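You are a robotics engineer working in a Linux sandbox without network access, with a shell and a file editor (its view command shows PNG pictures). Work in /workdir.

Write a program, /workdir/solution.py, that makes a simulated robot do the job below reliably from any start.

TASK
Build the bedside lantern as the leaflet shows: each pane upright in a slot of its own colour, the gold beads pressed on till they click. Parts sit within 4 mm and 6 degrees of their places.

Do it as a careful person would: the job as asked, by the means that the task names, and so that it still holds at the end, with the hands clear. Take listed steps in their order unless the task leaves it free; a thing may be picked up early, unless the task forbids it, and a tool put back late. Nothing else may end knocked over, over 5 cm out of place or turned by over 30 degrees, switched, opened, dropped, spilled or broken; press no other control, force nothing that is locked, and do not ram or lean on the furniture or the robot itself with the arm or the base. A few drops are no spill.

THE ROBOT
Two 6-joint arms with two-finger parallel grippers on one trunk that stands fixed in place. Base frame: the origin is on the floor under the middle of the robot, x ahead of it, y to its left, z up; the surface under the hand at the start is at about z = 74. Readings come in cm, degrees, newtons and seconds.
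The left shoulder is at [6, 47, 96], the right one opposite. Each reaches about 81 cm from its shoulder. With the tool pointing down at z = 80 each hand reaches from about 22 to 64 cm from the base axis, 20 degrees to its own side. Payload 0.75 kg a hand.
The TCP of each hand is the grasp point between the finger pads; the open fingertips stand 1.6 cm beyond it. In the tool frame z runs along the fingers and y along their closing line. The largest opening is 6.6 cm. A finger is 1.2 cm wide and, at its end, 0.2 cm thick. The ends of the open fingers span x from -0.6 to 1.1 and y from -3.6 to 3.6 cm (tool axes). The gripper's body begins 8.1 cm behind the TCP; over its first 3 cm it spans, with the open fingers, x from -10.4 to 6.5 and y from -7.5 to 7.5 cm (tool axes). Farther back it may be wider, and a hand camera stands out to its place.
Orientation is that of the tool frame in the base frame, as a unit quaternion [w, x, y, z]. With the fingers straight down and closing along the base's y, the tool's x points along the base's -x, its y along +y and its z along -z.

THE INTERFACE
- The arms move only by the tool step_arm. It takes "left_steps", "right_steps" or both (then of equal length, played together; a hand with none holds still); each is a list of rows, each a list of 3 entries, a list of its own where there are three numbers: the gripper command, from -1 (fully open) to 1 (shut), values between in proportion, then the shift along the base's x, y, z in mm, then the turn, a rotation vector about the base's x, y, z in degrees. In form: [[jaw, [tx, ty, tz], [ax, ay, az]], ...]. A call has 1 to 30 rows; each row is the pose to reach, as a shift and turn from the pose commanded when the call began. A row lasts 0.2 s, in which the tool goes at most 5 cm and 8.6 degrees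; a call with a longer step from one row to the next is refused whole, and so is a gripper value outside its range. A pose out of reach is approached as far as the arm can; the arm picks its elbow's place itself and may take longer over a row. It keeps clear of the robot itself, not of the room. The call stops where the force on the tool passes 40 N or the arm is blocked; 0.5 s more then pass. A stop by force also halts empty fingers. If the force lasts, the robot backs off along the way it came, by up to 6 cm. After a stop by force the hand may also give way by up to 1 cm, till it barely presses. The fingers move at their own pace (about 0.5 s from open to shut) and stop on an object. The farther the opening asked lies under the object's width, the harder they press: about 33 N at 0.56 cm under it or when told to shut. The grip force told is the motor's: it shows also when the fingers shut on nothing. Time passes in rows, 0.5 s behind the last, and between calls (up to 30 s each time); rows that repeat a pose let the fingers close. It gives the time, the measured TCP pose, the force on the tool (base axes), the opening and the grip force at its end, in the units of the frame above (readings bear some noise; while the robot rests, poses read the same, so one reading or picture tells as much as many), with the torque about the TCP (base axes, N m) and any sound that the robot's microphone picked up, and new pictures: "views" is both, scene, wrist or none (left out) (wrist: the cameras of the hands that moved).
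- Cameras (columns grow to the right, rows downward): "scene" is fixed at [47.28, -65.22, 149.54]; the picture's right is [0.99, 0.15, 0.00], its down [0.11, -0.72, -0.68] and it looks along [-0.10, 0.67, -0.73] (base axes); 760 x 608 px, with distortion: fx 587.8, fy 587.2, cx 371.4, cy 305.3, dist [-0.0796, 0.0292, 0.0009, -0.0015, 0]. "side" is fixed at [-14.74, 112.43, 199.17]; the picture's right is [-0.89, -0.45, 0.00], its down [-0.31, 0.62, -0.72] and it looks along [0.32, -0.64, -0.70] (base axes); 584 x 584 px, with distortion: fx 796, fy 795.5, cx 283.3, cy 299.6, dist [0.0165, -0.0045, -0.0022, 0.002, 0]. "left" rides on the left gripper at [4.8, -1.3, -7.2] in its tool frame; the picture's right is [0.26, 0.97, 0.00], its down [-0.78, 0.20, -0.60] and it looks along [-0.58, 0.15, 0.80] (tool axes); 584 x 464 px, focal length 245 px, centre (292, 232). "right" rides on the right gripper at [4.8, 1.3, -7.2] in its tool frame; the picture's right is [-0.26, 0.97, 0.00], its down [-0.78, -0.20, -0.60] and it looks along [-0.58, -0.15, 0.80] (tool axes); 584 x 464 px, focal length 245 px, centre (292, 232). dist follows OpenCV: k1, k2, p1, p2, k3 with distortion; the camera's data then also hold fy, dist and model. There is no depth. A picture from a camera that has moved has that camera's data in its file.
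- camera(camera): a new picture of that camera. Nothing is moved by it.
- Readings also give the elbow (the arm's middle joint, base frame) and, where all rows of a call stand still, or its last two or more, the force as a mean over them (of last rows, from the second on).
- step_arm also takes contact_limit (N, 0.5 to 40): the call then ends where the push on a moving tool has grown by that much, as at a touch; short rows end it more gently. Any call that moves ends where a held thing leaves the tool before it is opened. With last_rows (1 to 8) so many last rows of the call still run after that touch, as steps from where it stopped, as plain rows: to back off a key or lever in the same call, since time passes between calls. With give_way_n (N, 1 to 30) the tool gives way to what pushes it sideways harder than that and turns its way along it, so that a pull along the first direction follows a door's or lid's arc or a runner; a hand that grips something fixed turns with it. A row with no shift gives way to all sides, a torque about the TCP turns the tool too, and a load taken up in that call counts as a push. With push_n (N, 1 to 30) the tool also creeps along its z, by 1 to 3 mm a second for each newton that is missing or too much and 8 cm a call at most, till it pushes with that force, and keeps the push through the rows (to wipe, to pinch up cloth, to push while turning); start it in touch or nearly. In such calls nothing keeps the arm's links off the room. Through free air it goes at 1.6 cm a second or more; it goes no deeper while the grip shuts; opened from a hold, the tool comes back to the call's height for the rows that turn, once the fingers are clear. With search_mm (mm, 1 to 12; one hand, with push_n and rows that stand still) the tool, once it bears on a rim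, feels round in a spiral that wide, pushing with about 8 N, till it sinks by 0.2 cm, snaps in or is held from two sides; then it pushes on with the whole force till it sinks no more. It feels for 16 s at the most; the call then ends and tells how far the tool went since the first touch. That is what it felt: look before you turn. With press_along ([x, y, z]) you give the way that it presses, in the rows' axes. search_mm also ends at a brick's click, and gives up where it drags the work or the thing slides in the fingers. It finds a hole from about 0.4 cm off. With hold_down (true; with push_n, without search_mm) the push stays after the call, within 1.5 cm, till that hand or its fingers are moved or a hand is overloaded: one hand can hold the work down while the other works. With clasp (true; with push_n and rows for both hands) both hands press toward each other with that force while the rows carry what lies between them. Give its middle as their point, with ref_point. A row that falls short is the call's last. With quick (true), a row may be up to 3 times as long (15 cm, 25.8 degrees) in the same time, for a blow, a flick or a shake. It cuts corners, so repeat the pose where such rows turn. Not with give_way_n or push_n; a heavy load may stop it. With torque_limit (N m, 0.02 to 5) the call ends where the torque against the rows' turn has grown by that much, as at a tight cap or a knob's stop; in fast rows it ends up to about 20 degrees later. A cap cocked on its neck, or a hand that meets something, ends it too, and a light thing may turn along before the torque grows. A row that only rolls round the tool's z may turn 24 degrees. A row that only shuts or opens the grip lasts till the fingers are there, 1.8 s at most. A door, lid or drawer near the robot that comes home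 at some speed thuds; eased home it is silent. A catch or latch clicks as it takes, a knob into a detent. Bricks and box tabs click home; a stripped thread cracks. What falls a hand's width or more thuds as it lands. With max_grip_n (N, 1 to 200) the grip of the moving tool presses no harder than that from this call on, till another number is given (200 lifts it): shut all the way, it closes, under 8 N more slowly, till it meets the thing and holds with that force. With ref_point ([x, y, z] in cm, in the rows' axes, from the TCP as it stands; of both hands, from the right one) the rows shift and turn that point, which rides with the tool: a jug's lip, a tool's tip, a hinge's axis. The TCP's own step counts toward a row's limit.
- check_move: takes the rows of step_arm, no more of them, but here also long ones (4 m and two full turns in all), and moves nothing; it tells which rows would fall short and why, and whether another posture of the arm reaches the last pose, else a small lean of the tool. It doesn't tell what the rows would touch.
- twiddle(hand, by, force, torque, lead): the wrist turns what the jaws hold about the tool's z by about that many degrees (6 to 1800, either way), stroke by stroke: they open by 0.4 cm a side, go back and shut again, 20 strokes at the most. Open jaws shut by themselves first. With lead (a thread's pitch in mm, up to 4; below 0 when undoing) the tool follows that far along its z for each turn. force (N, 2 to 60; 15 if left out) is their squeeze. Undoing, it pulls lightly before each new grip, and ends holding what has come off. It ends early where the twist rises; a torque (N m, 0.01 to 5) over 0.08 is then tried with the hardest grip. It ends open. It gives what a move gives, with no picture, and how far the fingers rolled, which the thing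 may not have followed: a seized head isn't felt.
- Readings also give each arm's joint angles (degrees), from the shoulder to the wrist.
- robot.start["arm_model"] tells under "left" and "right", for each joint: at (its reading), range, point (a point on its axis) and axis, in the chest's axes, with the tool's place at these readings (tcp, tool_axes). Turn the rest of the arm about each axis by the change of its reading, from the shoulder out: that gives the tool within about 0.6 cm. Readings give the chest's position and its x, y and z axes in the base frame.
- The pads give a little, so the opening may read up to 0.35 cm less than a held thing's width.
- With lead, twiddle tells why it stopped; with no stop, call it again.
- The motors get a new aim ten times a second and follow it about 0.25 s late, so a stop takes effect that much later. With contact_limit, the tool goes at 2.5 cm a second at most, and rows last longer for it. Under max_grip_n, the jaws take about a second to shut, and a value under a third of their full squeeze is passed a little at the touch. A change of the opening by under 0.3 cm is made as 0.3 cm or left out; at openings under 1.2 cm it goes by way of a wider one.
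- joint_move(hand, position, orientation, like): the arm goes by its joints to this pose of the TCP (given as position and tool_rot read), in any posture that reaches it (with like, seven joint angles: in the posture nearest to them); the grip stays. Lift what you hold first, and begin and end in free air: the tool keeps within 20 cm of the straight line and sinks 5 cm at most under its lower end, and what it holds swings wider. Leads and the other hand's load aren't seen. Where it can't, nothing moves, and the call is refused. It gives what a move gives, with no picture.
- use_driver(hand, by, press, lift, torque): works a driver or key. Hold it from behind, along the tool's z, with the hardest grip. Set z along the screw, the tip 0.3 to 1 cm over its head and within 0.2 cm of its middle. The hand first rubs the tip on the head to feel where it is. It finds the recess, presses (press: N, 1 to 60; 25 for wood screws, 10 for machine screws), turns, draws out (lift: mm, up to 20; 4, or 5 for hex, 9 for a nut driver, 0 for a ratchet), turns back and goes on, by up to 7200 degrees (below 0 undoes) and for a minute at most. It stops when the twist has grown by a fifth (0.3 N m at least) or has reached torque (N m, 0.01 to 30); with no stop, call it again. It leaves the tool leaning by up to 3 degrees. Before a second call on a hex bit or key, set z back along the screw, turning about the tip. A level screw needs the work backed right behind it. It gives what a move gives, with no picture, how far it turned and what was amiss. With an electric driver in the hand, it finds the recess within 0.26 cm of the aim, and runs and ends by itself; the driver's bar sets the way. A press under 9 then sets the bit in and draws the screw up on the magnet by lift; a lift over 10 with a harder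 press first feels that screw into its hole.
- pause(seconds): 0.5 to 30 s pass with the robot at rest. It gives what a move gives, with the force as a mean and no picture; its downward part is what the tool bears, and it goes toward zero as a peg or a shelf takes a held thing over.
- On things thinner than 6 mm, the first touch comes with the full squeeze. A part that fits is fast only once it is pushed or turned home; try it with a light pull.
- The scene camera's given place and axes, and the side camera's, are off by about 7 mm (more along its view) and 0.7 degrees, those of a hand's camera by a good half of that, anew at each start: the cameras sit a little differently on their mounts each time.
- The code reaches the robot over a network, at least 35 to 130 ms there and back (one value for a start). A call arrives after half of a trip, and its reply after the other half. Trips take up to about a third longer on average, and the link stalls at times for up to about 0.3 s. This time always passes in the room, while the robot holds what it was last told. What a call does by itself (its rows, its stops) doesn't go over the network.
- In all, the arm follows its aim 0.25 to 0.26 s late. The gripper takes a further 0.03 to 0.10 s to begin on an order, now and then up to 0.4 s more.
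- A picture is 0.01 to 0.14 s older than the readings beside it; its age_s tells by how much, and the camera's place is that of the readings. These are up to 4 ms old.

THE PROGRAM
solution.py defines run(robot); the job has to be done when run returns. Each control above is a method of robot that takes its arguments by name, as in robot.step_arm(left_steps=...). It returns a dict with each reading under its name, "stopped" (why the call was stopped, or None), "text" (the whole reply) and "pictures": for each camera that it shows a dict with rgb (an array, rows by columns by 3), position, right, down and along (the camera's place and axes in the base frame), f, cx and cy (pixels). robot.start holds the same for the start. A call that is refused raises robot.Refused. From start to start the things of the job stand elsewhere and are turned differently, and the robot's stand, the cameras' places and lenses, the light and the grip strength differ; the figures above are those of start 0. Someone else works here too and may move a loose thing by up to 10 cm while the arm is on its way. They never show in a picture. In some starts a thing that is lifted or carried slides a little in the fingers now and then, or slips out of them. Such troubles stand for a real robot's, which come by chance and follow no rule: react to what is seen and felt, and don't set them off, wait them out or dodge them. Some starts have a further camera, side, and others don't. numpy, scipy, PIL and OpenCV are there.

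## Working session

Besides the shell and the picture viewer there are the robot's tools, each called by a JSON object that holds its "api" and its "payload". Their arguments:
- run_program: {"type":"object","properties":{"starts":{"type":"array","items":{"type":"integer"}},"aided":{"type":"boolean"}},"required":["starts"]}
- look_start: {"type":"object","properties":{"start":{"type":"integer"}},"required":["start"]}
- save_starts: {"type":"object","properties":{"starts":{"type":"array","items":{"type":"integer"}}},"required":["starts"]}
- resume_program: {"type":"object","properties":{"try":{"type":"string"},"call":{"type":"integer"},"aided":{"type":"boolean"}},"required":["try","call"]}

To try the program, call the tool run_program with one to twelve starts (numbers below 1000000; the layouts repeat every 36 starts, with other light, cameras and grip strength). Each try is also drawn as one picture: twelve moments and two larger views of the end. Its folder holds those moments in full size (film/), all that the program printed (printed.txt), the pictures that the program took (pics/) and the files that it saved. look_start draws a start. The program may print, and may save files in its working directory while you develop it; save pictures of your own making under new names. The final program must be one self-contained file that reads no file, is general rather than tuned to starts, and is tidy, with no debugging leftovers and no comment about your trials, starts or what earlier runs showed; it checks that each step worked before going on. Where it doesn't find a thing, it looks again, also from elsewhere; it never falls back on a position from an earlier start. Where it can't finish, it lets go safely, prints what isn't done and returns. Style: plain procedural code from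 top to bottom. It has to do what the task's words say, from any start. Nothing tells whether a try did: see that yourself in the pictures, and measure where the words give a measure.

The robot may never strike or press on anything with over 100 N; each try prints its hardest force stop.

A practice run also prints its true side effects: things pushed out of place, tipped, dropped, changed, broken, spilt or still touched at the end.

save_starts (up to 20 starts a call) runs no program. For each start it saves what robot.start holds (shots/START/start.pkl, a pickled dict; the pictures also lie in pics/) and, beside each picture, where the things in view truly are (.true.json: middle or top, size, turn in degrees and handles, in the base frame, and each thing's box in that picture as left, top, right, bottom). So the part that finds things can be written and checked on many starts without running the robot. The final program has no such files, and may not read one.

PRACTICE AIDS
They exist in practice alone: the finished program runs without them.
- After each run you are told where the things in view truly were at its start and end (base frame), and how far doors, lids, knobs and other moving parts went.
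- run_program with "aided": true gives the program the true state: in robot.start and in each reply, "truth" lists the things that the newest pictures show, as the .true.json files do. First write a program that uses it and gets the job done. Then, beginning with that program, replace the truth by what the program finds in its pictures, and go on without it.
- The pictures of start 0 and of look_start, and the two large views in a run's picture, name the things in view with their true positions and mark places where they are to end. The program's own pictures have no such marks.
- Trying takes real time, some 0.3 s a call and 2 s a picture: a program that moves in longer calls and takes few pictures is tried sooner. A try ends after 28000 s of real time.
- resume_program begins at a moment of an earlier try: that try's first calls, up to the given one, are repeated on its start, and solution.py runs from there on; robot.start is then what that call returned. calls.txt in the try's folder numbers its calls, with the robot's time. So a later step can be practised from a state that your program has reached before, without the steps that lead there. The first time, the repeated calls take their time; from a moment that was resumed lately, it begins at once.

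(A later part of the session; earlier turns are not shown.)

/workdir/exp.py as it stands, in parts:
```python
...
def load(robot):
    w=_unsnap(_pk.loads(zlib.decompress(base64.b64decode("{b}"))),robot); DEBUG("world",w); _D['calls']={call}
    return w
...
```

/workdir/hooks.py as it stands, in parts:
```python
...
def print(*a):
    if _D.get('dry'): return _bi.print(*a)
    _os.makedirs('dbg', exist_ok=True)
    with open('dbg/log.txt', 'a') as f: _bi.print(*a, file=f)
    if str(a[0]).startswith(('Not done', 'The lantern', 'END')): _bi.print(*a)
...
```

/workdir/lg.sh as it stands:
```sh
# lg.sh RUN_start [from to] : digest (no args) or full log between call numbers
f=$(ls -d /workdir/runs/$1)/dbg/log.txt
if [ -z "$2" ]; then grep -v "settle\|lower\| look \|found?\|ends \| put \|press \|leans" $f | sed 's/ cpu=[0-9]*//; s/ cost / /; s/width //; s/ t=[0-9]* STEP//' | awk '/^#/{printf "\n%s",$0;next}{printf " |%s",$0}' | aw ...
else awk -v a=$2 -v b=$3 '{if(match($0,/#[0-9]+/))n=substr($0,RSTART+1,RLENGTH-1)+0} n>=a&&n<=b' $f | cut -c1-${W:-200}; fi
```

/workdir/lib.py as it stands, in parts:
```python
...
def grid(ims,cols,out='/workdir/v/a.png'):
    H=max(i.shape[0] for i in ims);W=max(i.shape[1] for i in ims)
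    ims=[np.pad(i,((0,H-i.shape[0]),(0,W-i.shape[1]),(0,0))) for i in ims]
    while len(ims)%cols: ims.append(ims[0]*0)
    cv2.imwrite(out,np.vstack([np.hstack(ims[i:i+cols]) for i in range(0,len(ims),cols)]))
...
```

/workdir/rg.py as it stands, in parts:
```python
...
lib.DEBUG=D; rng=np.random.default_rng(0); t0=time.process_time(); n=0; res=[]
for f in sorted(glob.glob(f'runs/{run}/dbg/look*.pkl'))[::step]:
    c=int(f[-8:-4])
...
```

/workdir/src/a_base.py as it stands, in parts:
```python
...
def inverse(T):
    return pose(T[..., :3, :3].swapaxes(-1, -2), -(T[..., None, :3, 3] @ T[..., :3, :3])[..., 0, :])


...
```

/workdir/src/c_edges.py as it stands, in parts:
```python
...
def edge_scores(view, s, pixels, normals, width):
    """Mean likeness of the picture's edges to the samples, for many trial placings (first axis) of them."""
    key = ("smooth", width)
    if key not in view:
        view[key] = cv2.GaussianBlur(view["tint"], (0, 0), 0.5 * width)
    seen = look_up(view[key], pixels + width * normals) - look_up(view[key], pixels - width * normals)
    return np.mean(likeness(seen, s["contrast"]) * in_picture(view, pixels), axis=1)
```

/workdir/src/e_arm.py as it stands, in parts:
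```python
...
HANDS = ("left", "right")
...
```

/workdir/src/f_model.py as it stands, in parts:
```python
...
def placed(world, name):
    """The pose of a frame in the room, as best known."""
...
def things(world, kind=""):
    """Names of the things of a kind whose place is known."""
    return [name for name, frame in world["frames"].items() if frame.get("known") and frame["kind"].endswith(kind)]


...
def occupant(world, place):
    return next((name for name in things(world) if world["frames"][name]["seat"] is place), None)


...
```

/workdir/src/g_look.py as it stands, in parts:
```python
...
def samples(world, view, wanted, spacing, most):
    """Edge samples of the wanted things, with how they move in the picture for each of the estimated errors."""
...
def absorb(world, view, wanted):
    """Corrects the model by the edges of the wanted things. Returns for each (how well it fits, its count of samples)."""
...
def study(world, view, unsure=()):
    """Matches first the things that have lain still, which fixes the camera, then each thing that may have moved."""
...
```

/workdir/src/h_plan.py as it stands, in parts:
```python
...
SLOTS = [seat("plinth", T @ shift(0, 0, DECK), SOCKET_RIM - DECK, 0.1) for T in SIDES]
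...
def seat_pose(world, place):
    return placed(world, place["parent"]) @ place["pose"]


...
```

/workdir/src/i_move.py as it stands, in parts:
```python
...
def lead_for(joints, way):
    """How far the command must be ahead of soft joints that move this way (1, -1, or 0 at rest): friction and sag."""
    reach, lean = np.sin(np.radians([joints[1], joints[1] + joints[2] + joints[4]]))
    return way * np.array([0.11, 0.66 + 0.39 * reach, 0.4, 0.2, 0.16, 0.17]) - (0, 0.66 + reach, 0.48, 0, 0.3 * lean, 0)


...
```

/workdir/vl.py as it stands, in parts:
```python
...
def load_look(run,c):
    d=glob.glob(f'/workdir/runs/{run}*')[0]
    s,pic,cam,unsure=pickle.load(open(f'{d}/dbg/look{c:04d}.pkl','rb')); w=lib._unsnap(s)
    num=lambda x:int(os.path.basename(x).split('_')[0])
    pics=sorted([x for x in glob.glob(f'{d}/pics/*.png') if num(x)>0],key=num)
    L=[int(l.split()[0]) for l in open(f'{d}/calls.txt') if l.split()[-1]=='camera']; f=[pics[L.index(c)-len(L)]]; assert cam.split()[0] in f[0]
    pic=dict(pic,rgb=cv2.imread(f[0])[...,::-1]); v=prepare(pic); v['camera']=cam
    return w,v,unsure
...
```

{"api": "run_program", "payload": {"starts": [41], "aided": true}}

```text
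start 41: the program ran to its end; ended at 1706 s after 1368 calls; force stops 0; side effects: none; picture: runs/031_start41/film.png
truly, at the start (base frame, cm): lantern plinth middle [51.5, 3.0, 76.5], turned -90.0 degrees; electric candle middle [62.3, -12.6, 78.0], turned 69.0 degrees; lantern post middle [38.5, -12.0, 81.7], turned -90.0 degrees; lantern post middle [38.5, -16.4, 81.7], turned -90.0 degrees; lantern post middle [38.5, -20.8, 81.7], turned -90.0 degrees; lantern post middle [38.5, -25.2, 81.7], turned -90.0 degrees; lantern post middle [38.5, -29.6, 81.7], turned -90.0 degrees; lantern post middle [38.5, -34.0, 81.7], turned -90.0 degrees; green pane middle [41.8, 39.0, 80.4], turned -90.0 degrees; blue pane middle [41.8, 30.0, 80.4], turned -90.0 degrees; orange pane middle [41.8, 21.0, 80.4], turned -90.0 degrees; green pane middle [56.8, 30.0, 80.4], turned -90.0 degrees; blue pane middle [56.8, 21.0, 80.4], turned -90.0 degrees; orange pane middle [56.8, 39.0, 80.4], turned -90.0 degrees; lantern roof middle [55.1, -31.3, 77.4], turned 161.0 degrees; gold bead middle [35.1, -13.0, 75.4], turned 47.0 degrees
truly, at the end (base frame, cm): lantern plinth middle [51.5, 3.0, 76.5], turned -90.0 degrees; electric candle middle [62.3, -12.6, 78.0], turned 69.0 degrees; lantern post middle [38.5, -12.0, 81.7], turned -90.0 degrees; lantern post middle [38.5, -16.4, 81.7], turned -90.0 degrees; lantern post middle [38.5, -20.8, 81.7], turned -90.0 degrees; lantern post middle [38.5, -25.2, 81.7], turned -90.0 degrees; lantern post middle [38.5, -29.6, 81.7], turned -90.0 degrees; lantern post middle [38.5, -34.0, 81.7], turned -90.0 degrees; green pane middle [41.8, 39.0, 80.4], turned -90.0 degrees; blue pane middle [41.8, 30.0, 80.4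], turned -90.0 degrees; orange pane middle [41.8, 21.0, 80.4], turned -90.0 degrees; green pane middle [56.8, 30.0, 80.4], turned -90.0 degrees; blue pane middle [56.8, 21.0, 80.4], turned -90.0 degrees; orange pane middle [56.8, 39.0, 80.4], turned -90.0 degrees; lantern roof middle [55.1, -31.3, 77.4], turned 161.0 degrees; gold bead middle [35.1, -13.0, 75.4], turned 47.0 degrees
glide 48 mean [ 0.09  0.11  0.01 -0.    0.04] sd [0.05 0.06 0.08 0.09 0.13] p90,max [0.2  0.26]
nudge 48 mean [ 0.09  0.12 -0.06 -0.01 -0.12] sd [0.06 0.06 0.1  0.08 0.14] p90,max [0.21 0.27]
plain 48 mean [ 0.09  0.17 -0.06  0.02 -0.08] sd [0.05 0.1  0.16 0.09 0.15] p90,max [0.29 0.44]
two 48 mean [ 0.07  0.13 -0.03 -0.01 -0.03] sd [0.04 0.08 0.12 0.09 0.15] p90,max [0.23 0.35]
glide2 48 mean [ 0.1   0.09 -0.01  0.01 -0.01] sd [0.05 0.05 0.07 0.08 0.13] p90,max [0.16 0.21]
short 48 mean [ 0.08  0.14 -0.06  0.02 -0.08] sd [0.05 0.1  0.13 0.09 0.16] p90,max [0.26 0.48]
END t=1706 cpu=6 calls=1368
```

```bash
cd /workdir && export OMP_NUM_THREADS=1 OPENBLAS_NUM_THREADS=1; python - <<'E'
from lib import *
m=pickle.load(open('runs/031_start41/dbg/moves.pkl','rb'))
R=[];D=[];Q=[];C=[]
for a,b in zip(m,m[1:]):
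    if a[1]!=b[1] or b[0]!=a[0]+1 or len(b[2])>6: continue
    R.append(b[2][-1]-b[3]-lead_for(b[3],0)); D.append(b[3]-a[3]); Q.append(b[3]); C.append(b[2][-1]-a[2][-1])
R,D,Q,C=map(np.array,(R,D,Q,C)); print(len(R))
for j in range(6):
    o=''
    for lo,hi in((-9,-.8),(-.8,-.3),(-.3,-.1),(-.1,-.03),(-.03,.03),(.03,.1),(.1,.3),(.3,.8),(.8,9)):
        k=(C[:,j]>lo)&(C[:,j]<=hi)
        o+=' | %3d %5.2f+-%.2f'%(k.sum(),R[k,j].mean(),R[k,j].std()) if k.sum()>5 else ' |'+' '*16
    print(j+1,o)
import matplotlib; matplotlib.use('Agg'); import matplotlib.pyplot as P
f,ax=P.subplots(2,3,figsize=(15,9))
for j in range(6): ax.flat[j].plot(D[:,j],R[:,j],'.',ms=3); ax.flat[j].set_xlim(-1.5,1.5); ax.flat[j].grid()
P.tight_layout(); P.savefig('v/a.png',dpi=80); print('ok')
E
```

```text
1291
1  |                 | 180 -0.15+-0.09 | 185 -0.13+-0.09 | 117 -0.11+-0.11 | 289  0.01+-0.14 | 145  0.13+-0.09 | 195  0.15+-0.08 | 178  0.15+-0.09 |                
2  | 382 -0.93+-0.19 |  33 -0.83+-0.45 |  61 -0.97+-0.26 |  36 -0.89+-0.31 |  58 -0.14+-0.79 |  48  0.49+-0.70 | 100  0.67+-0.54 | 156  0.82+-0.26 | 417  0.83+-0.23
3  | 338 -0.40+-0.28 | 201 -0.37+-0.24 |  98 -0.39+-0.23 |  21 -0.11+-0.35 |  52  0.07+-0.34 |  22  0.22+-0.33 |  96  0.33+-0.33 | 147  0.35+-0.26 | 316  0.34+-0.30
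4  |  78  0.04+-0.34 | 139 -0.16+-0.22 |  65 -0.12+-0.22 |  32 -0.15+-0.20 | 641  0.02+-0.28 |  36  0.07+-0.24 |  63  0.11+-0.25 | 149  0.17+-0.26 |  88  0.18+-0.33
5  | 319 -0.10+-0.26 |  97 -0.11+-0.24 |                 |   6  0.26+-0.21 | 599  0.03+-0.21 |                 |                 |                 | 260  0.17+-0.26
6  | 117 -0.13+-0.37 | 128 -0.22+-0.30 |  58 -0.14+-0.23 |  35 -0.03+-0.28 | 639 -0.02+-0.27 |  29  0.05+-0.24 |  56  0.15+-0.20 | 117  0.19+-0.25 | 112  0.12+-0.34Traceback (most recent call last):
  File "<stdin>", line 14, in <module>
ModuleNotFoundError: No module named 'matplotlib'
```

```bash
cd /workdir && export OMP_NUM_THREADS=1 OPENBLAS_NUM_THREADS=1; python - <<'E'
from lib import *
m=pickle.load(open('runs/031_start41/dbg/moves.pkl','rb'))
for a,b in list(zip(m,m[1:]))[300:322]:
    print(len(b[2]),'dcmd',b[2][-1]-a[2][-1],'dq',b[3]-a[3],'res',b[2][-1]-b[3]-lead_for(b[3],0))
print(b[3])
E
```

```text
3 dcmd [ 0.07  1.76  2.31 -0.03 -1.42  1.5 ] dq [ 0.    0.12  1.4  -0.04 -0.89  1.13] res [ 0.24  1.05  0.1  -0.26  0.05  0.01]
3 dcmd [ 0.    0.55 -0.7   0.    0.    0.  ] dq [ 0.    0.61 -0.08 -0.02  0.06 -0.08] res [ 0.23  1.   -0.52 -0.23 -0.02  0.1 ]
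3 dcmd [ 0.02  0.49 -0.47  0.   -0.    0.  ] dq [ 0.07  0.63 -0.73 -0.01  0.04  0.07] res [ 0.19  0.87 -0.26 -0.22 -0.05  0.03]
3 dcmd [-0.28 -3.54  0.93  0.42  1.03 -1.16] dq [-0.   -1.87  0.18  0.32  0.96 -0.82] res [-0.09 -0.83  0.49 -0.12  0.02 -0.31]
3 dcmd [ 0.18  2.3   0.58 -0.41 -1.12  1.27] dq [ 0.01  0.52  0.79 -0.   -1.12  0.9 ] res [ 0.08  0.96  0.28 -0.53  0.02  0.05]
3 dcmd [-0.42  0.08 -0.84  0.    0.    0.  ] dq [-0.13  0.31 -0.4  -0.18 -0.02 -0.1 ] res [-0.2   0.74 -0.16 -0.35  0.04  0.15]
3 dcmd [ 0.34  0.32  0.77 -0.07 -0.26  0.17] dq [-0.01  0.17  0.31  0.01 -0.14  0.22] res [ 0.15  0.89  0.3  -0.43 -0.09  0.11]
3 dcmd [ 0.08  0.23  0.22 -0.06 -0.38  0.32] dq [ 0.02  0.05  0.42 -0.06 -0.49  0.39] res [ 0.22  1.06  0.09 -0.43  0.03  0.03]
3 dcmd [-0.31 -2.82 -1.72  0.01  1.74 -1.9 ] dq [ 0.05 -1.03 -1.12 -0.02  1.42 -1.7 ] res [-0.15 -0.74 -0.51 -0.39  0.34 -0.17]
3 dcmd [-0.01  2.46  1.53  0.03 -1.35  1.47] dq [-0.09  0.64  0.89 -0.02 -1.04  0.92] res [-0.07  1.09  0.12 -0.34  0.03  0.38]
3 dcmd [ 0.19  0.17 -0.68  0.   -0.    0.  ] dq [ 0.    0.46 -0.27  0.05 -0.07  0.08] res [ 0.11  0.8  -0.29 -0.39  0.09  0.3 ]
3 dcmd [-0.01 -1.83  0.71  0.    0.    0.  ] dq [ 0.02 -0.28 -0.    0.    0.12  0.26] res [ 0.08 -0.76  0.42 -0.39 -0.03  0.04]
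3 dcmd [-0.01  2.05 -0.94  0.    0.    0.  ] dq [ 0.06  0.46 -0.18 -0.22 -0.02  0.2 ] res [ 0.01  0.83 -0.33 -0.18 -0.01 -0.16]
3 dcmd [ 0.3  -2.88 -0.56  0.65  1.55 -1.21] dq [ 0.18 -1.1  -0.91  0.48  1.6  -1.26] res [ 0.13 -0.95  0.01 -0.02 -0.06 -0.11]
3 dcmd [-0.4   2.37  1.26 -0.59 -1.29  1.01] dq [-0.18  0.39  0.73  0.06 -1.06  0.5 ] res [-0.09  1.03  0.55 -0.66 -0.29  0.4 ]
3 dcmd [-0.22  0.28 -1.07  0.    0.    0.  ] dq [-0.13  0.32 -0.16 -0.13 -0.28  0.07] res [-0.17  0.98 -0.36 -0.53 -0.01  0.33]
3 dcmd [-0.04 -1.89  0.96 -0.   -0.   -0.  ] dq [-0.01 -0.09  0.15 -0.05 -0.04  0.32] res [-0.2  -0.82  0.46 -0.48  0.03  0.01]
3 dcmd [ 0.01 -0.22  0.29  0.    0.    0.  ] dq [-0.01 -0.2   0.26  0.07  0.03 -0.02] res [-0.18 -0.84  0.48 -0.55  0.01  0.03]
4 dcmd [ 0.48  2.31  0.23 -0.11 -0.64  0.64] dq [ 0.05  0.74  0.33 -0.4  -0.57  0.62] res [ 0.25  0.75  0.38 -0.26 -0.07  0.04]
4 dcmd [-0.56 -2.95 -1.5   0.44  1.56 -1.96] dq [-0.24 -1.36 -0.61  0.27  1.08 -1.46] res [-0.07 -0.86 -0.51 -0.09  0.41 -0.45]
3 dcmd [ 0.72  2.66 -0.04 -0.27 -0.65  1.35] dq [ 0.38  1.23 -0.66 -0.06 -0.11  0.66] res [ 0.26  0.59  0.1  -0.3  -0.13  0.24]
3 dcmd [-0.41 -1.56  0.74  0.    0.   -0.  ] dq [-0.06 -0.25  0.45 -0.12 -0.03  0.29] res [-0.09 -0.72  0.4  -0.18 -0.11 -0.04]
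[-33.97  28.29  83.7  -42.33  79.52 112.14]
```

```bash
cd /workdir && export OMP_NUM_THREADS=1 OPENBLAS_NUM_THREADS=1; cp -r src old/src_v4; cat ed.py; cat > wl.py <<'E'
from vl import *
import lib
run=sys.argv[1]; a,b=int(sys.argv[2]),int(sys.argv[3])
for f in sorted(glob.glob(f'runs/{run}/dbg/look*.pkl')):
    c=int(f[-8:-4])
    if not a<=c<=b: continue
    w,v,u=load_look(run,c)
    fits=study(w,v,u); o=''
    for sl in SLOTS:
        name=occupant(w,sl); t=' '*22
        if name:
            s=samples(w,v,[name],3.0,200)
            if s is not None:
                k=w['frames'][name]['slot'].start+4
                T=inverse(seat_pose(w,sl))@placed(w,name); lean=np.degrees(T[0,2]); sg=np.sign(T[0,0])
                tell=np.abs(s['across'][:,k])*4.8>2.5; s={q:x[tell] for q,x in s.items()}
                if tell.sum()>=12:
                    sc=edge_scores(v,s,s['pixel']+(sg*(np.array([-4.8,0,4.8])-lean))[:,None,None]*s['slope'][:,:,k],s['normal'],1.5)
                    t=' %4.1f %3d %2d %2d %2d %s'%(lean,tell.sum(),*(sc*100),'-0+'[sc.argmax()] if sc.max()>1.5*np.sort(sc)[1] and sc.max()>.3 else ' ')+'  '
        o+=t+'|'
    if o.strip(' |'): print(c,v['camera'][0],o)
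E
python wl.py 021_start48 730 830 | cut -c1-150
```

```text
def sub(f,a,b,n=1):
    f='/workdir/src/'+f if '/' not in f else f
    s=open(f).read(); assert s.count(a)>=1,(f,a); assert n==0 or s.count(a)==1,('many',f,a); open(f,'w').write(s.replace(a,b))
def put_def(f,name,text):
    """replace top-level def"""
    import re
    f='/workdir/src/'+f; s=open(f).read(); m=re.search(r'^def %s\(.*?(?=^\S|\Z)'%name,s,re.S|re.M); assert m,name
    tail=m.group(0)[len(m.group(0).rstrip('\n')):]
    open(f,'w').write(s[:m.start()]+(text.strip('\n')+tail if text.strip() else '')+s[m.end():])
731 l                       |  0.1  87  2 77  0 0  |  0.2  77  0 78  0 0  |                      |                      |                      |
732 r                       |                      |  0.2  40  2 60  1 0  | -0.2  55 11 82  7 0  |                      |                      |
735 l                       |  0.2  82  3 73  0 0  |  0.2  75  0 78  0 0  |                      |                      |                      |
736 r                       |                      |  0.2  40  2 59  1 0  | -0.2  54 11 82  7 0  |                      |                      |
748 l                       |  0.2  78  2 73  0 0  |  0.2  58  0 78  0 0  |                      |                      |                      |
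749 r                       |                      |  0.2  40  2 59  2 0  | -0.2  51 10 82  9 0  |                      |                      |
750 s                       |                      |                      |                      |                      |  0.4  12  6 24  3    |
767 l                       |                      |                      |  0.3  31  0 66  1 0  | -4.7  23 51  0  0 -  |                      |
768 r                       |                      |                      |                      |                      |  1.0  14  1 38 24 0  |
774 l                       |                      |                      |  0.5  73  0 76  1 0  | -4.7  36 52  0  0 -  |                      |
775 r                       |                      |                      |                      |                      |  1.0  14  0 37 23 0  |
787 l                       |                      |                      |  0.5  24  0 63  0 0  | -4.7  16 53  0  0 -  |                      |
788 r                       |                      |                      |                      |                      |  1.1  14  0 34 24    |
796 r                       |                      |                      |  0.3  27  0 36 18 0  |                      |                      |
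801 r                       |                      |                      |  0.4  86  2 63 20 0  |                      |                      |
826 r                       |                      | -0.0  48  0 90  2 0  | -0.3  54  0 92  0 0  |                      |                      |
827 l                       |  0.1  42  1 67  0 0  |  0.1  46  3 77 11 0  |                      |                      |                      |
```

```bash
cd /workdir && export OMP_NUM_THREADS=1 OPENBLAS_NUM_THREADS=1; cat > wl.py <<'E'
from vl import *
import lib
for run in sys.argv[1:]:
  seq=[[] for _ in SLOTS]
  for f in sorted(glob.glob(f'runs/{run}/dbg/look*.pkl')):
    c=int(f[-8:-4]); w,v,u=load_look(run,c)
    if not any(occupant(w,sl) for sl in SLOTS): continue
    fits=absorb(w,v,[n for n in things(w) if w['frames'][n]['parent'] not in HANDS])
    for i,sl in enumerate(SLOTS):
        name=occupant(w,sl)
        s=name and samples(w,v,[name],3.0,200)
        if s:
                k=w['frames'][name]['slot'].start+4
                T=inverse(seat_pose(w,sl))@placed(w,name); lean=np.degrees(T[0,2]); sg=np.sign(T[0,0])
                tell=np.abs(s['across'][:,k])*4.8>2.5; s={q:x[tell] for q,x in s.items()}
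                if tell.sum()>=12:
                    sc=edge_scores(v,s,s['pixel']+(sg*(np.array([-4.8,0,4.8])-lean))[:,None,None]*s['slope'][:,:,k],s['normal'],1.5)
                    if sc.max()>1.5*np.sort(sc)[1] and sc.max()>.3: seq[i].append((c,'-0+'[sc.argmax()],v['camera'][0],tell.sum(),(100*sc).astype(int)))
  print(run)
  for i,q in enumerate(seq):
      ch=[(a,b) for a,b in zip([(0,'0')]+q,q) if a[1]!=b[1]]
      if ch: print('  slot',i,len(q),' '.join('%d>%d%s%s/%d%s'%(a[0],b[0],b[2],b[1],b[3],b[4]) for a,b in ch).replace('[ ','['))
E
(python wl.py 021_start48 021_start47 021_start41 021_start44 > v/o1 &  python wl.py 021_start38 021_start52 021_start49 021_start51 > v/o2; wait); cat v/o1 v/o2 | cut -c1-330
```

```text
021_start48
  slot 0 80 154>172l+/42[1 23 55] 200>206r0/166[2 73  2]
  slot 4 20 653>767l-/23[51  0  0]
021_start47
021_start41
  slot 1 48 500>507r-/55[62  1  2]
  slot 4 67 518>655r-/42[51 11  1]
  slot 5 75 500>507r+/68[4  7 51]
021_start44
  slot 3 81 655>726r+/22[0 24 37]
021_start38
  slot 1 62 579>601l+/12[3 19 33] 601>668l0/64[5 57  0]
  slot 2 54 527>535r-/73[71  0  1]
  slot 3 61 527>535r+/91[12 12 59] 544>550s-/55[53  4  8]
  slot 5 70 527>534l-/58[49  1  3]
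021_start52
  slot 0 187 0>110l+/140[0  6 80] 118>127l-/161[67  1  2] 134>143l0/154[1 85  3] 559>567r+/67[1 11 64]
  slot 1 124 555>567r-/54[56  4  3]
  slot 2 128 0>286r-/57[75  3  0] 293>299l0/133[2 79  3] 560>567r+/104[7  6 45]
  slot 4 44 422>467l-/34[47  3  1]
  slot 5 186 490>497l-/121[60  3  3]
021_start49
  slot 1 49 0>278l-/62[41  2  3] 286>292l0/58[6 63  0]
  slot 2 64 0>177l-/97[40 11  0] 185>192l0/142[2 79  3]
021_start51
  slot 3 57 0>144r-/27[86 16  0] 154>256l0/118[6 30  5]
  slot 4 52 750>823r+/14[0 48 93]
```

```bash
cd /workdir && W=150 sh lg.sh 021_start48 640 770 | grep -v "settle\|lower\|leans\|ends \|look" | cut -c1-130; N=30 W=330 sh lg.sh 021_start44 | tail -22
```

```text
   #663 press 3 at [0.05 0.05 0.12] F [-3.3 -1.6  3.8]
   #664 press 6 at [0.04 0.04 0.12] F [ 0.1 -0.7  3.3]
   #665 press 9 at [0.05 0.07 0.11] F [-0.1  0.2  8.8]
   #666 press 12 at [0.06 0.08 0.1 ] F [ 0.1 -0.3 10.8]
   #667 press 15 at [0.1  0.09 0.09] F [ 1.  -0.7 14.4]
   #668 step_arm: heard: snap
   #668 press 18 at [ 0.06  0.05 -0.02] F [ 1.1  0.1 17.4]
 put bead 3 [ 0.03  0.    0.02 -0.17 -0.1  -0.02] plinth [-0.01 -0.04  0.01  0.04  0.02  0.28]
#673 t=1023 cpu=55 STEP bead pin0
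 plan bead 1 cost 0.82 left width 1.75 tilt 60 -> pin0
   #698 press 3 at [ 0.04 -0.05  0.16] F [ 1.8 -0.7  6.4]
   #699 press 6 at [ 0.08 -0.02  0.12] F [ 4.6 -1.9  9.7]
   #700 press 9 at [0.12 0.01 0.1 ] F [-4.9  2.8 11.9]
   #701 press 12 at [ 0.11 -0.04  0.08] F [ 3.7 -2.5 13.8]
   #702 step_arm: heard: snap
   #702 press 15 at [ 0.09  0.03 -0.03] F [ 3.9 -2.2 17.8]
 put bead 1 [ 0.01  0.04  0.01 -0.25  0.93  0.01] plinth [-0.   -0.07  0.01 -0.01 -0.    0.06]
#707 t=1072 cpu=56 STEP bead pin1
 plan bead 2 cost 0.83 left width 1.75 tilt 60 -> pin1
   #741 press 3 at [ 0.05 -0.01  0.17] F [ 5.3 -1.5  7.4]
   #742 press 6 at [ 0.11 -0.04  0.13] F [ 2.8 -1.7 10.5]
   #743 press 9 at [ 0.11 -0.05  0.13] F [ 3.4 -1.4 13.4]
   #744 step_arm: heard: snap
   #744 press 12 at [ 0.08 -0.03  0.01] F [ 3.2 -2.5 15.2]
 put bead 2 [-0.    0.03 -0.02  0.47 -1.19  0.01] plinth [-0.03 -0.02  0.02  0.07  0.11  0.01]
#749 t=1123 cpu=59 STEP bead pin2
 plan bead 0 cost 1.13 left width 1.75 tilt 68 -> pin3
#254 green pane slot2 | plan pane 2 0.16 left 0.52 tilt 15 -> slot2
#284 post socket0 | plan post 0 0.06 left 0.67 tilt 30 -> socket3
  (x3)
#413 post socket2 | plan post 4 0.14 right 0.67 tilt 30 -> socket2
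#444 post socket5 | plan post 5 3.12 right 0.67 tilt 15 -> stand0
#472 post socket5 | plan post 5 0.01 left 0.67 tilt 30 -> socket5
#506 roof top | plan roof 0.28 right 2.17 tilt 45 -> top
#540 bead pin0 | plan bead 5 0.90 left 1.75 tilt 60 -> pin3 |   #575 step_arm: heard: snap
#580 bead pin0 | plan bead 3 2.31 right 1.75 tilt 52 -> pin4 |   #615 step_arm: heard: snap
#620 bead pin0 | plan bead 0 1.83 left 1.75 tilt -75 -> pin2 |Trouble: the bead is not where it was.
#625 bead pin0 | plan bead 4 3.29 left 1.75 tilt 90 -> pin2 |   #665 step_arm: heard: snap
#670 bead pin0 | plan bead 0 4.00 left 1.75 tilt -90 -> pin1 |   #679 step_arm: stops so far: 1, the hardest at 46 N | stopped in row 3 (left hand): the force on the tool passed its limit at 46 N (the readings are from after the stop); the commanded pose is now the measured one |Trouble: stopped in row 3 (left hand): the force o
#680 bead pin0 | plan bead 0 4.04 left 1.75 tilt -90 -> pin1 |   #682 step_arm: stops so far: 1, the hardest at 46 N |   #683 step_arm: stops so far: 1, the hardest at 46 N |   #684 joint_move: stops so far: 1, the hardest at 46 N |   #685 step_arm: stops so far: 1, the hardest at 46 N |   #687 step_arm: stops so far: 1, the har
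  (x3)
#720 bead pin0 | plan bead 2 9.27 right 1.75 tilt -120 -> spare[ -5. -31.   1.] |   #722 step_arm: stops so far: 5, the hardest at 47 N |   #723 step_arm: stops so far: 5, the hardest at 47 N |   #724 step_arm: stops so far: 5, the hardest at 47 N |   #725 step_arm: stops so far: 5, the hardest at 47 N |   #727 step_arm: stops s
#753 bead pin0 | plan bead 2 0.61 right 1.75 tilt 52 -> pin1 |   #755 step_arm: stops so far: 5, the hardest at 47 N |   #756 step_arm: stops so far: 5, the hardest at 47 N |   #757 step_arm: stops so far: 5, the hardest at 47 N |   #758 step_arm: stops so far: 5, the hardest at 47 N |   #760 step_arm: stops so far: 5, the harde
#805 bead pin0 | plan bead 1 6.01 left 1.75 tilt 105 -> pin0 |   #807 step_arm: stops so far: 5, the hardest at 47 N |   #808 joint_move: stops so far: 5, the hardest at 47 N |   #809 step_arm: stops so far: 5, the hardest at 47 N |   #810 step_arm: stops so far: 5, the hardest at 47 N |   #811 step_arm: stops so far: 5, the har
#831 bead pin0 | plan bead 0 9.45 left 2.37 tilt -180 -> spare[-2. 19.  1.] |   #833 step_arm: stops so far: 5, the hardest at 47 N |   #834 step_arm: stops so far: 5, the hardest at 47 N |   #835 step_arm: stops so far: 5, the hardest at 47 N |   #837 step_arm: stops so far: 5, the hardest at 47 N |   #839 step_arm: stops so fa
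#852 bead pin0 | plan bead 0 0.55 left 1.75 tilt 52 -> pin0 |   #854 step_arm: stops so far: 5, the hardest at 47 N |   #855 step_arm: stops so far: 5, the hardest at 47 N |   #856 step_arm: stops so far: 5, the hardest at 47 N |   #858 step_arm: stops so far: 5, the hardest at 47 N |   #860 step_arm: stops so far: 5, the hardes
#886 bead pin5 | plan bead 1 12.02 left 2.37 tilt -180 -> spare[-3. 13.  1.] |   #888 step_arm: stops so far: 5, the hardest at 47 N |   #889 step_arm: stops so far: 5, the hardest at 47 N |   #890 step_arm: stops so far: 5, the hardest at 47 N |   #891 step_arm: stops so far: 5, the hardest at 47 N |   #893 step_arm: stops so f
#911 bead pin5 | plan bead 1 2.67 left 1.75 tilt 68 -> pin5 |   #913 step_arm: stops so far: 5, the hardest at 47 N |   #914 step_arm: stops so far: 5, the hardest at 47 N |   #915 step_arm: stops so far: 5, the hardest at 47 N |   #917 step_arm: stops so far: 5, the hardest at 47 N |   #919 step_arm: stops so far: 5, the hardes
#946 check None |   #948 step_arm: stops so far: 5, the hardest at 47 N |   #949 joint_move: stops so far: 5, the hardest at 47 N |   #950 step_arm: stops so far: 5, the hardest at 47 N |   #951 joint_move: stops so far: 5, the hardest at 47 N |The lantern is built. |END t=1442 calls=951
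```

```bash
cd /workdir && wc -l src/*.py && cat build.sh && cat src/d_kit.py src/f_model.py
```

```text
   75 src/a_base.py
   69 src/b_solid.py
  107 src/c_edges.py
   90 src/d_kit.py
   48 src/e_arm.py
  164 src/f_model.py
  302 src/g_look.py
  300 src/h_plan.py
  248 src/i_move.py
  239 src/j_skills.py
  249 src/k_job.py
 1891 total
#!/bin/sh
# dev build: ./build.sh [extra files]; final build: ./build.sh final
cd /workdir
if [ "$1" = final ]; then cat src/*.py | grep -v '^ *DEBUG(' > solution.py; else cat src/*.py hooks.py "$@" > solution.py; fi


# ---------------------------------------------------------------- the kit; each part's origin is the middle of its foot

WOOD, STAND, CLOTH, WAX = (150, 110, 70), (105, 72, 42), (184, 161, 135), (222, 196, 158)
RED, BRASS, GOLD, DARK, GREY = (108, 49, 35), (175, 115, 35), (150, 100, 22), (36, 13, 3), (45, 42, 40)
FRAME = {"blue": (70, 97, 148), "orange": (220, 117, 45), "green": (88, 130, 65)}
WINDOW = {"blue": (190, 200, 205), "orange": (255, 195, 120), "green": (205, 215, 140)}
TABLE_HEIGHT, BOARD_THICKNESS = 74.0, 0.6
BOARD_X, BOARD_Y = (-19.97, 12.86), (-41.8, 41.8)
DECK, SOCKET_RIM, RING_RIM, SHOULDER_HEIGHT, POST_HEIGHT, EAVES, BEAD_LENGTH = 2.02, 3.75, 2.73, 11.77, 14.1, 0.52, 2.37
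CORNERS = turn("z", 30 + 60 * np.arange(6)) @ shift(7.793, 0)
SIDES = turn("z", 60 * np.arange(6)) @ shift(6.751, 0)
SIDE_COLOURS = ["blue", "orange", "green"] * 2
POST_STANDS = shift(-13.0, -15 - 4.4 * np.arange(6))
PANE_STANDS = shift(np.repeat([-9.5, 5.5], 3), np.tile([18.0, 27.0, 36.0], 2))
STAND_COLOURS = ["orange", "blue", "green", "blue", "green", "orange"]


def mouth(T, radius, height, colour):
    """The opening of a hole, as a thin disc on the surface."""
    return solid(apply(T, lathe([(radius, height - 0.01), (radius, height + 0.01)])), colour)


def board_shape():
    """The board with its stands and pegs, the table under it and the room that the leaflet takes behind it."""
    solids = [solid(box(BOARD_X, BOARD_Y, (-BOARD_THICKNESS, 0)), WOOD),
              solid(box((-24, 45), (-58, 58), (-4, -BOARD_THICKNESS)), CLOTH, edges=False)]
    solids += [solid(box((x, x + 6), (-24, 24), (-BOARD_THICKNESS, z)), CLOTH, edges=False) for x, z in ((17, 11), (23, 22), (29, 32))]
    solids += [solid(apply(T, lathe([(1.18, 0), (1.18, 1.68)], 16)), STAND) for T in POST_STANDS]
    solids += [solid(apply(T, box((-0.68, 0.68), (-2.3, 2.3), (0, 1.2))), STAND) for T in PANE_STANDS]
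    solids += [solid(lathe([(0.28, 0), (0.28, 0.6)], 8) + (-14.5, y, 0), STAND, edges=False) for y in range(-10, 11, 4)]
    return shape(solids)


def plinth_shape():
    solids = [solid(lathe([(9.64, 0.5), (9.75, 0.72), (9.75, 1.8), (9.64, DECK)], 6), RED),
              solid(lathe([(2.324, DECK), (2.324, RING_RIM)], 32), BRASS), mouth(np.eye(4), 1.978, RING_RIM, RED)]
    for corner, side, colour in zip(CORNERS, SIDES, SIDE_COLOURS):
        solids += [solid(apply(corner, lathe([(0.937, DECK), (0.937, SOCKET_RIM)])), BRASS),
                   mouth(corner, 0.614, SOCKET_RIM, DARK)]
        solids += [solid(apply(side, box((0.285 * s, 0.692 * s), (-2.29, 2.29), (DECK, 3.19))), FRAME[colour])
                   for s in (-1, 1)]
    return shape(solids)


def candle_shape():
    return shape([solid(lathe([(1.896, 0), (1.896, 4.96)], 32), WAX),
                  solid(lathe([(0.2, 4.96), (0.4, 5.8), (0.08, 6.8)], 12), (225, 145, 50))])


def pane_shape(colour):
    return shape([solid(box((-0.259, 0.259), (-2.816, 2.816), (0, 11.53)), FRAME[colour]),
                  solid(box((-0.265, 0.265), (-2.453, 2.453), (3.2, 11.167)), WINDOW[colour]),
                  solid(box((-0.265, 0.265), (-2.453, 2.453), (2.6, 3.2)), WINDOW[colour], edges=False)])


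def post_shape():
    return shape([solid(lathe([(0.41, 0), (0.565, 0.12), (0.565, 1.77)]), RED),
                  solid(lathe([(0.825, 1.77), (0.825, SHOULDER_HEIGHT)]), RED),
                  solid(lathe([(0.335, SHOULDER_HEIGHT), (0.335, 13.59), (0.147, POST_HEIGHT)], 16), RED)])


def roof_shape():
    solids = [solid(lathe(profile, 6), RED) for profile in
              ([(9.574, 0), (9.574, EAVES)], [(6.22, EAVES), (3.13, 1.52)], [(3.13, 1.52), (1.17, 3.21)])]
    solids.append(solid(lathe([(1.087, 3.21), (1.087, 5.14), (0.59, 5.65)]), BRASS))
    return shape(solids + [mouth(corner, 0.457, EAVES, DARK) for corner in CORNERS])


def bead_shape():
    return shape([solid(lathe([(0.78, 0), (0.875, 0.2), (0.875, 1.63), (0.8, 1.94), (0.55, BEAD_LENGTH)]), GOLD),
                  mouth(np.eye(4), 0.375, 0, DARK)])


def lying(height, middle):
    """A part on its side with its middle over the origin."""
    return shift(-middle, 0, height) @ turn("y", 90)


# period: the turn about its own axis after which a part looks the same; rests: the ways it can lie on a flat top
KINDS = {
    "board": {"shape": board_shape(), "colour": WOOD, "period": 360, "rests": [np.eye(4)]},
    "plinth": {"shape": plinth_shape(), "colour": RED, "period": 180, "rests": [np.eye(4)]},
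    "candle": {"shape": candle_shape(), "colour": WAX, "period": 15, "rests": [np.eye(4), lying(1.9, 2.5)]},
    "post": {"shape": post_shape(), "colour": RED, "period": 15, "rests": [lying(0.825, 6.8)]},
    "roof": {"shape": roof_shape(), "colour": RED, "period": 60, "rests": [np.eye(4)]},
    "bead": {"shape": bead_shape(), "colour": GOLD, "period": 15, "rests": [lying(0.875, 1.15), np.eye(4)]},
    **{colour + " pane": {"shape": pane_shape(colour), "colour": FRAME[colour], "period": 180, "rests": [lying(0.26, 5.8)]}
       for colour in FRAME}}


# ---------------------------------------------------------------- the model: frames whose errors are estimated together

def spread(lengths, angles):
    return np.concatenate([np.broadcast_to(lengths, 3), np.broadcast_to(angles, 3)])


SWAY = spread(0.05, 0.12)


def set_frame(world, name, parent, T, doubt, **facts):
    """Hangs a frame, new or not, on a parent; doubt is the spread of its pose, about its own axes."""
    if name not in world["frames"]:
        count = len(world["error"])
        world["frames"][name] = {"slot": slice(count, count + 6), "seat": None, "fast": False, "sightings": 0, "misses": 0,
                                 "evidence": 0, "inspections": 0, "clicked": False, "mendings": 0, "shunned": 0}
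        world["error"], world["cov"] = np.pad(world["error"], (0, 6)), np.pad(world["cov"], (0, 6))
    frame = world["frames"][name]
    frame.update(parent=parent, pose=T, **facts)
    world["error"][frame["slot"]] = world["cov"][frame["slot"]] = world["cov"][:, frame["slot"]] = 0
    world["cov"][frame["slot"], frame["slot"]] = np.diag(np.square(doubt))


def add_doubt(world, name, doubt, pivot=None):
    """Allows for a further motion of a frame, about the axes of the pivot (a pose in the room) if there is one."""
    slot = world["frames"][name]["slot"]
    root = np.diag(doubt) if pivot is None else carry_over(inverse(placed(world, name)) @ pivot) * doubt
    world["cov"][slot, slot] += root @ root.T


def arm_frames(world, hand, joints):
    """Where the joints and the tool truly are when the joints read like this."""
    offsets = world["error"][world["frames"][hand + " joints"]["slot"]]
    base = placed(world, hand + " base")
    return [base @ T for T in chain(joints + offsets)]


def joints_for(world, hand, T):
    """The joint readings at which the tool truly has this pose."""
    sway, offsets = (world["error"][world["frames"][name]["slot"]] for name in (hand, hand + " joints"))
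    return solve_joints(inverse(placed(world, hand + " base")) @ T @ inverse(twist(sway))) - offsets


def placed(world, name):
    """The pose of a frame in the room, as best known."""
    if name is None:
        return np.eye(4)
    frame = world["frames"][name]
    above = arm_frames(world, name, world[name]["joints"])[6] if name in HANDS else placed(world, frame["parent"])
    return above @ frame["pose"] @ twist(world["error"][frame["slot"]])


def motion(world, name):
    """How the frame moves in the room (as a twist) for each of the estimated errors."""
    if name is None:
        return np.zeros((6, len(world["error"])))
    frame = world["frames"][name]
    M = motion(world, frame["parent"])
    M[:, frame["slot"]] = carry_over(placed(world, name))
    if name in HANDS:
        joints = zip(arm_frames(world, name, world[name]["joints"]), JOINT_AXES)
        M[:, world["frames"][name + " joints"]["slot"]] = np.transpose(
            [carry_over(T)[:, 3 + "xyz".index(axis)] for T, axis in joints])
    return M


def things(world, kind=""):
    """Names of the things of a kind whose place is known."""
    return [name for name, frame in world["frames"].items() if frame.get("known") and frame["kind"].endswith(kind)]


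def missing(world, kind=""):
    return [name for name, frame in world["frames"].items() if frame.get("known") is False and frame["kind"].endswith(kind)]


def riders(world, base):
    """The things that stand on the board or on the plinth and move with it."""
    return [name for name in things(world) if world["frames"][name]["parent"] in (base, "plinth")]


def occupant(world, place):
    return next((name for name in things(world) if world["frames"][name]["seat"] is place), None)


def kind_of(world, name):
    return KINDS[world["frames"][name]["kind"]]


def middle_of(world, name):
    """The middle of a thing, in its own frame."""
    points = kind_of(world, name)["shape"]["points"]
    return (points.min(0) + points.max(0)) / 2


def centre(world, name):
    """The middle of a thing, in the room."""
    return apply(placed(world, name), middle_of(world, name))


def relative(world, name, other):
    """The pose of a frame as seen from another."""
    return inverse(placed(world, other)) @ placed(world, name)


def remember(world):
    return world["error"].copy(), world["cov"].copy(), {name: dict(frame) for name, frame in world["frames"].items()}


def restore(world, memory):
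    world["error"], world["cov"] = memory[0].copy(), memory[1].copy()
    for name, frame in memory[2].items():
        world["frames"][name].update(frame)


def other_bodies(world, name):
    """The shapes and poses of the known things but one."""
    return [(kind_of(world, other)["shape"], placed(world, other)) for other in things(world) if other != name]


def scenery(world):
    """The names of the known things, and their shapes and poses followed by those of the arms."""
    names, bodies = things(world), other_bodies(world, None)
    for hand in HANDS:
        tool, links = placed(world, hand), arm_frames(world, hand, world[hand]["joints"])
        bodies += [(GRIPPER_SHAPE, tool), (LINK_SHAPE, links[1]), (LINK_SHAPE, links[2])]
        bodies += [(finger, tool @ shift(0, side * world[hand]["gap"] / 2)) for finger, side in zip(FINGER_SHAPES, (1, -1))]
    return names, bodies


def take_readings(world, reply):
    """Notes the arms' readings; the part of a hand's error that comes from play in the joints changes as they move."""
    for hand in HANDS:
        arm, (w, x, y, z) = world[hand], reply[hand + "_tool_rot"]
        read = pose(Rotation.from_quat([x, y, z, w]).as_matrix(), reply[hand + "_position"] - SHOULDER[hand])
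        joints = solve_joints(read)
        moved = np.abs(joints - arm.get("joints", joints)).max()
        if moved > 0.1:
            kept, slot = 0.85 * np.exp(-moved / 20), world["frames"][hand]["slot"]
            world["error"][slot] *= kept
            world["cov"][slot] *= kept
            world["cov"][:, slot] *= kept
            add_doubt(world, hand, SWAY * np.sqrt(1 - kept ** 2))
        arm.update(read=read, joints=joints, gap=reply[hand + "_grip_width"], force=np.array(reply[hand + "_contact_force"]))


def new_world(robot):
    world = {"robot": robot, "frames": {}, "error": np.zeros(0), "cov": np.zeros((0, 0)), "order": [],
             "judged": np.zeros(3), "random": np.random.default_rng(1)}
    for hand in HANDS:
        world[hand] = {"jaw": -1.0, "holds": None}
        set_frame(world, hand + " base", None, shift(SHOULDER[hand]), spread(0.4, 0.6))
        set_frame(world, hand + " joints", None, np.eye(4), (1.2, 1.2, 1.5, 3.0, 2.0, 3.0))
        set_frame(world, hand, hand + " base", np.eye(4), SWAY)
    take_readings(world, robot.start)
    for hand in HANDS:
        world[hand]["command"] = world[hand]["read"]
    for camera, picture in robot.start["pictures"].items():
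        stated = prepare(picture)["stated"]
        if camera in HANDS:
            set_frame(world, camera + " camera", camera, inverse(placed(world, camera)) @ stated, spread(0.35, 0.45))
        else:
            set_frame(world, camera + " camera", None, stated, spread((0.6, 0.6, 1.2), 0.7))
    return world
```

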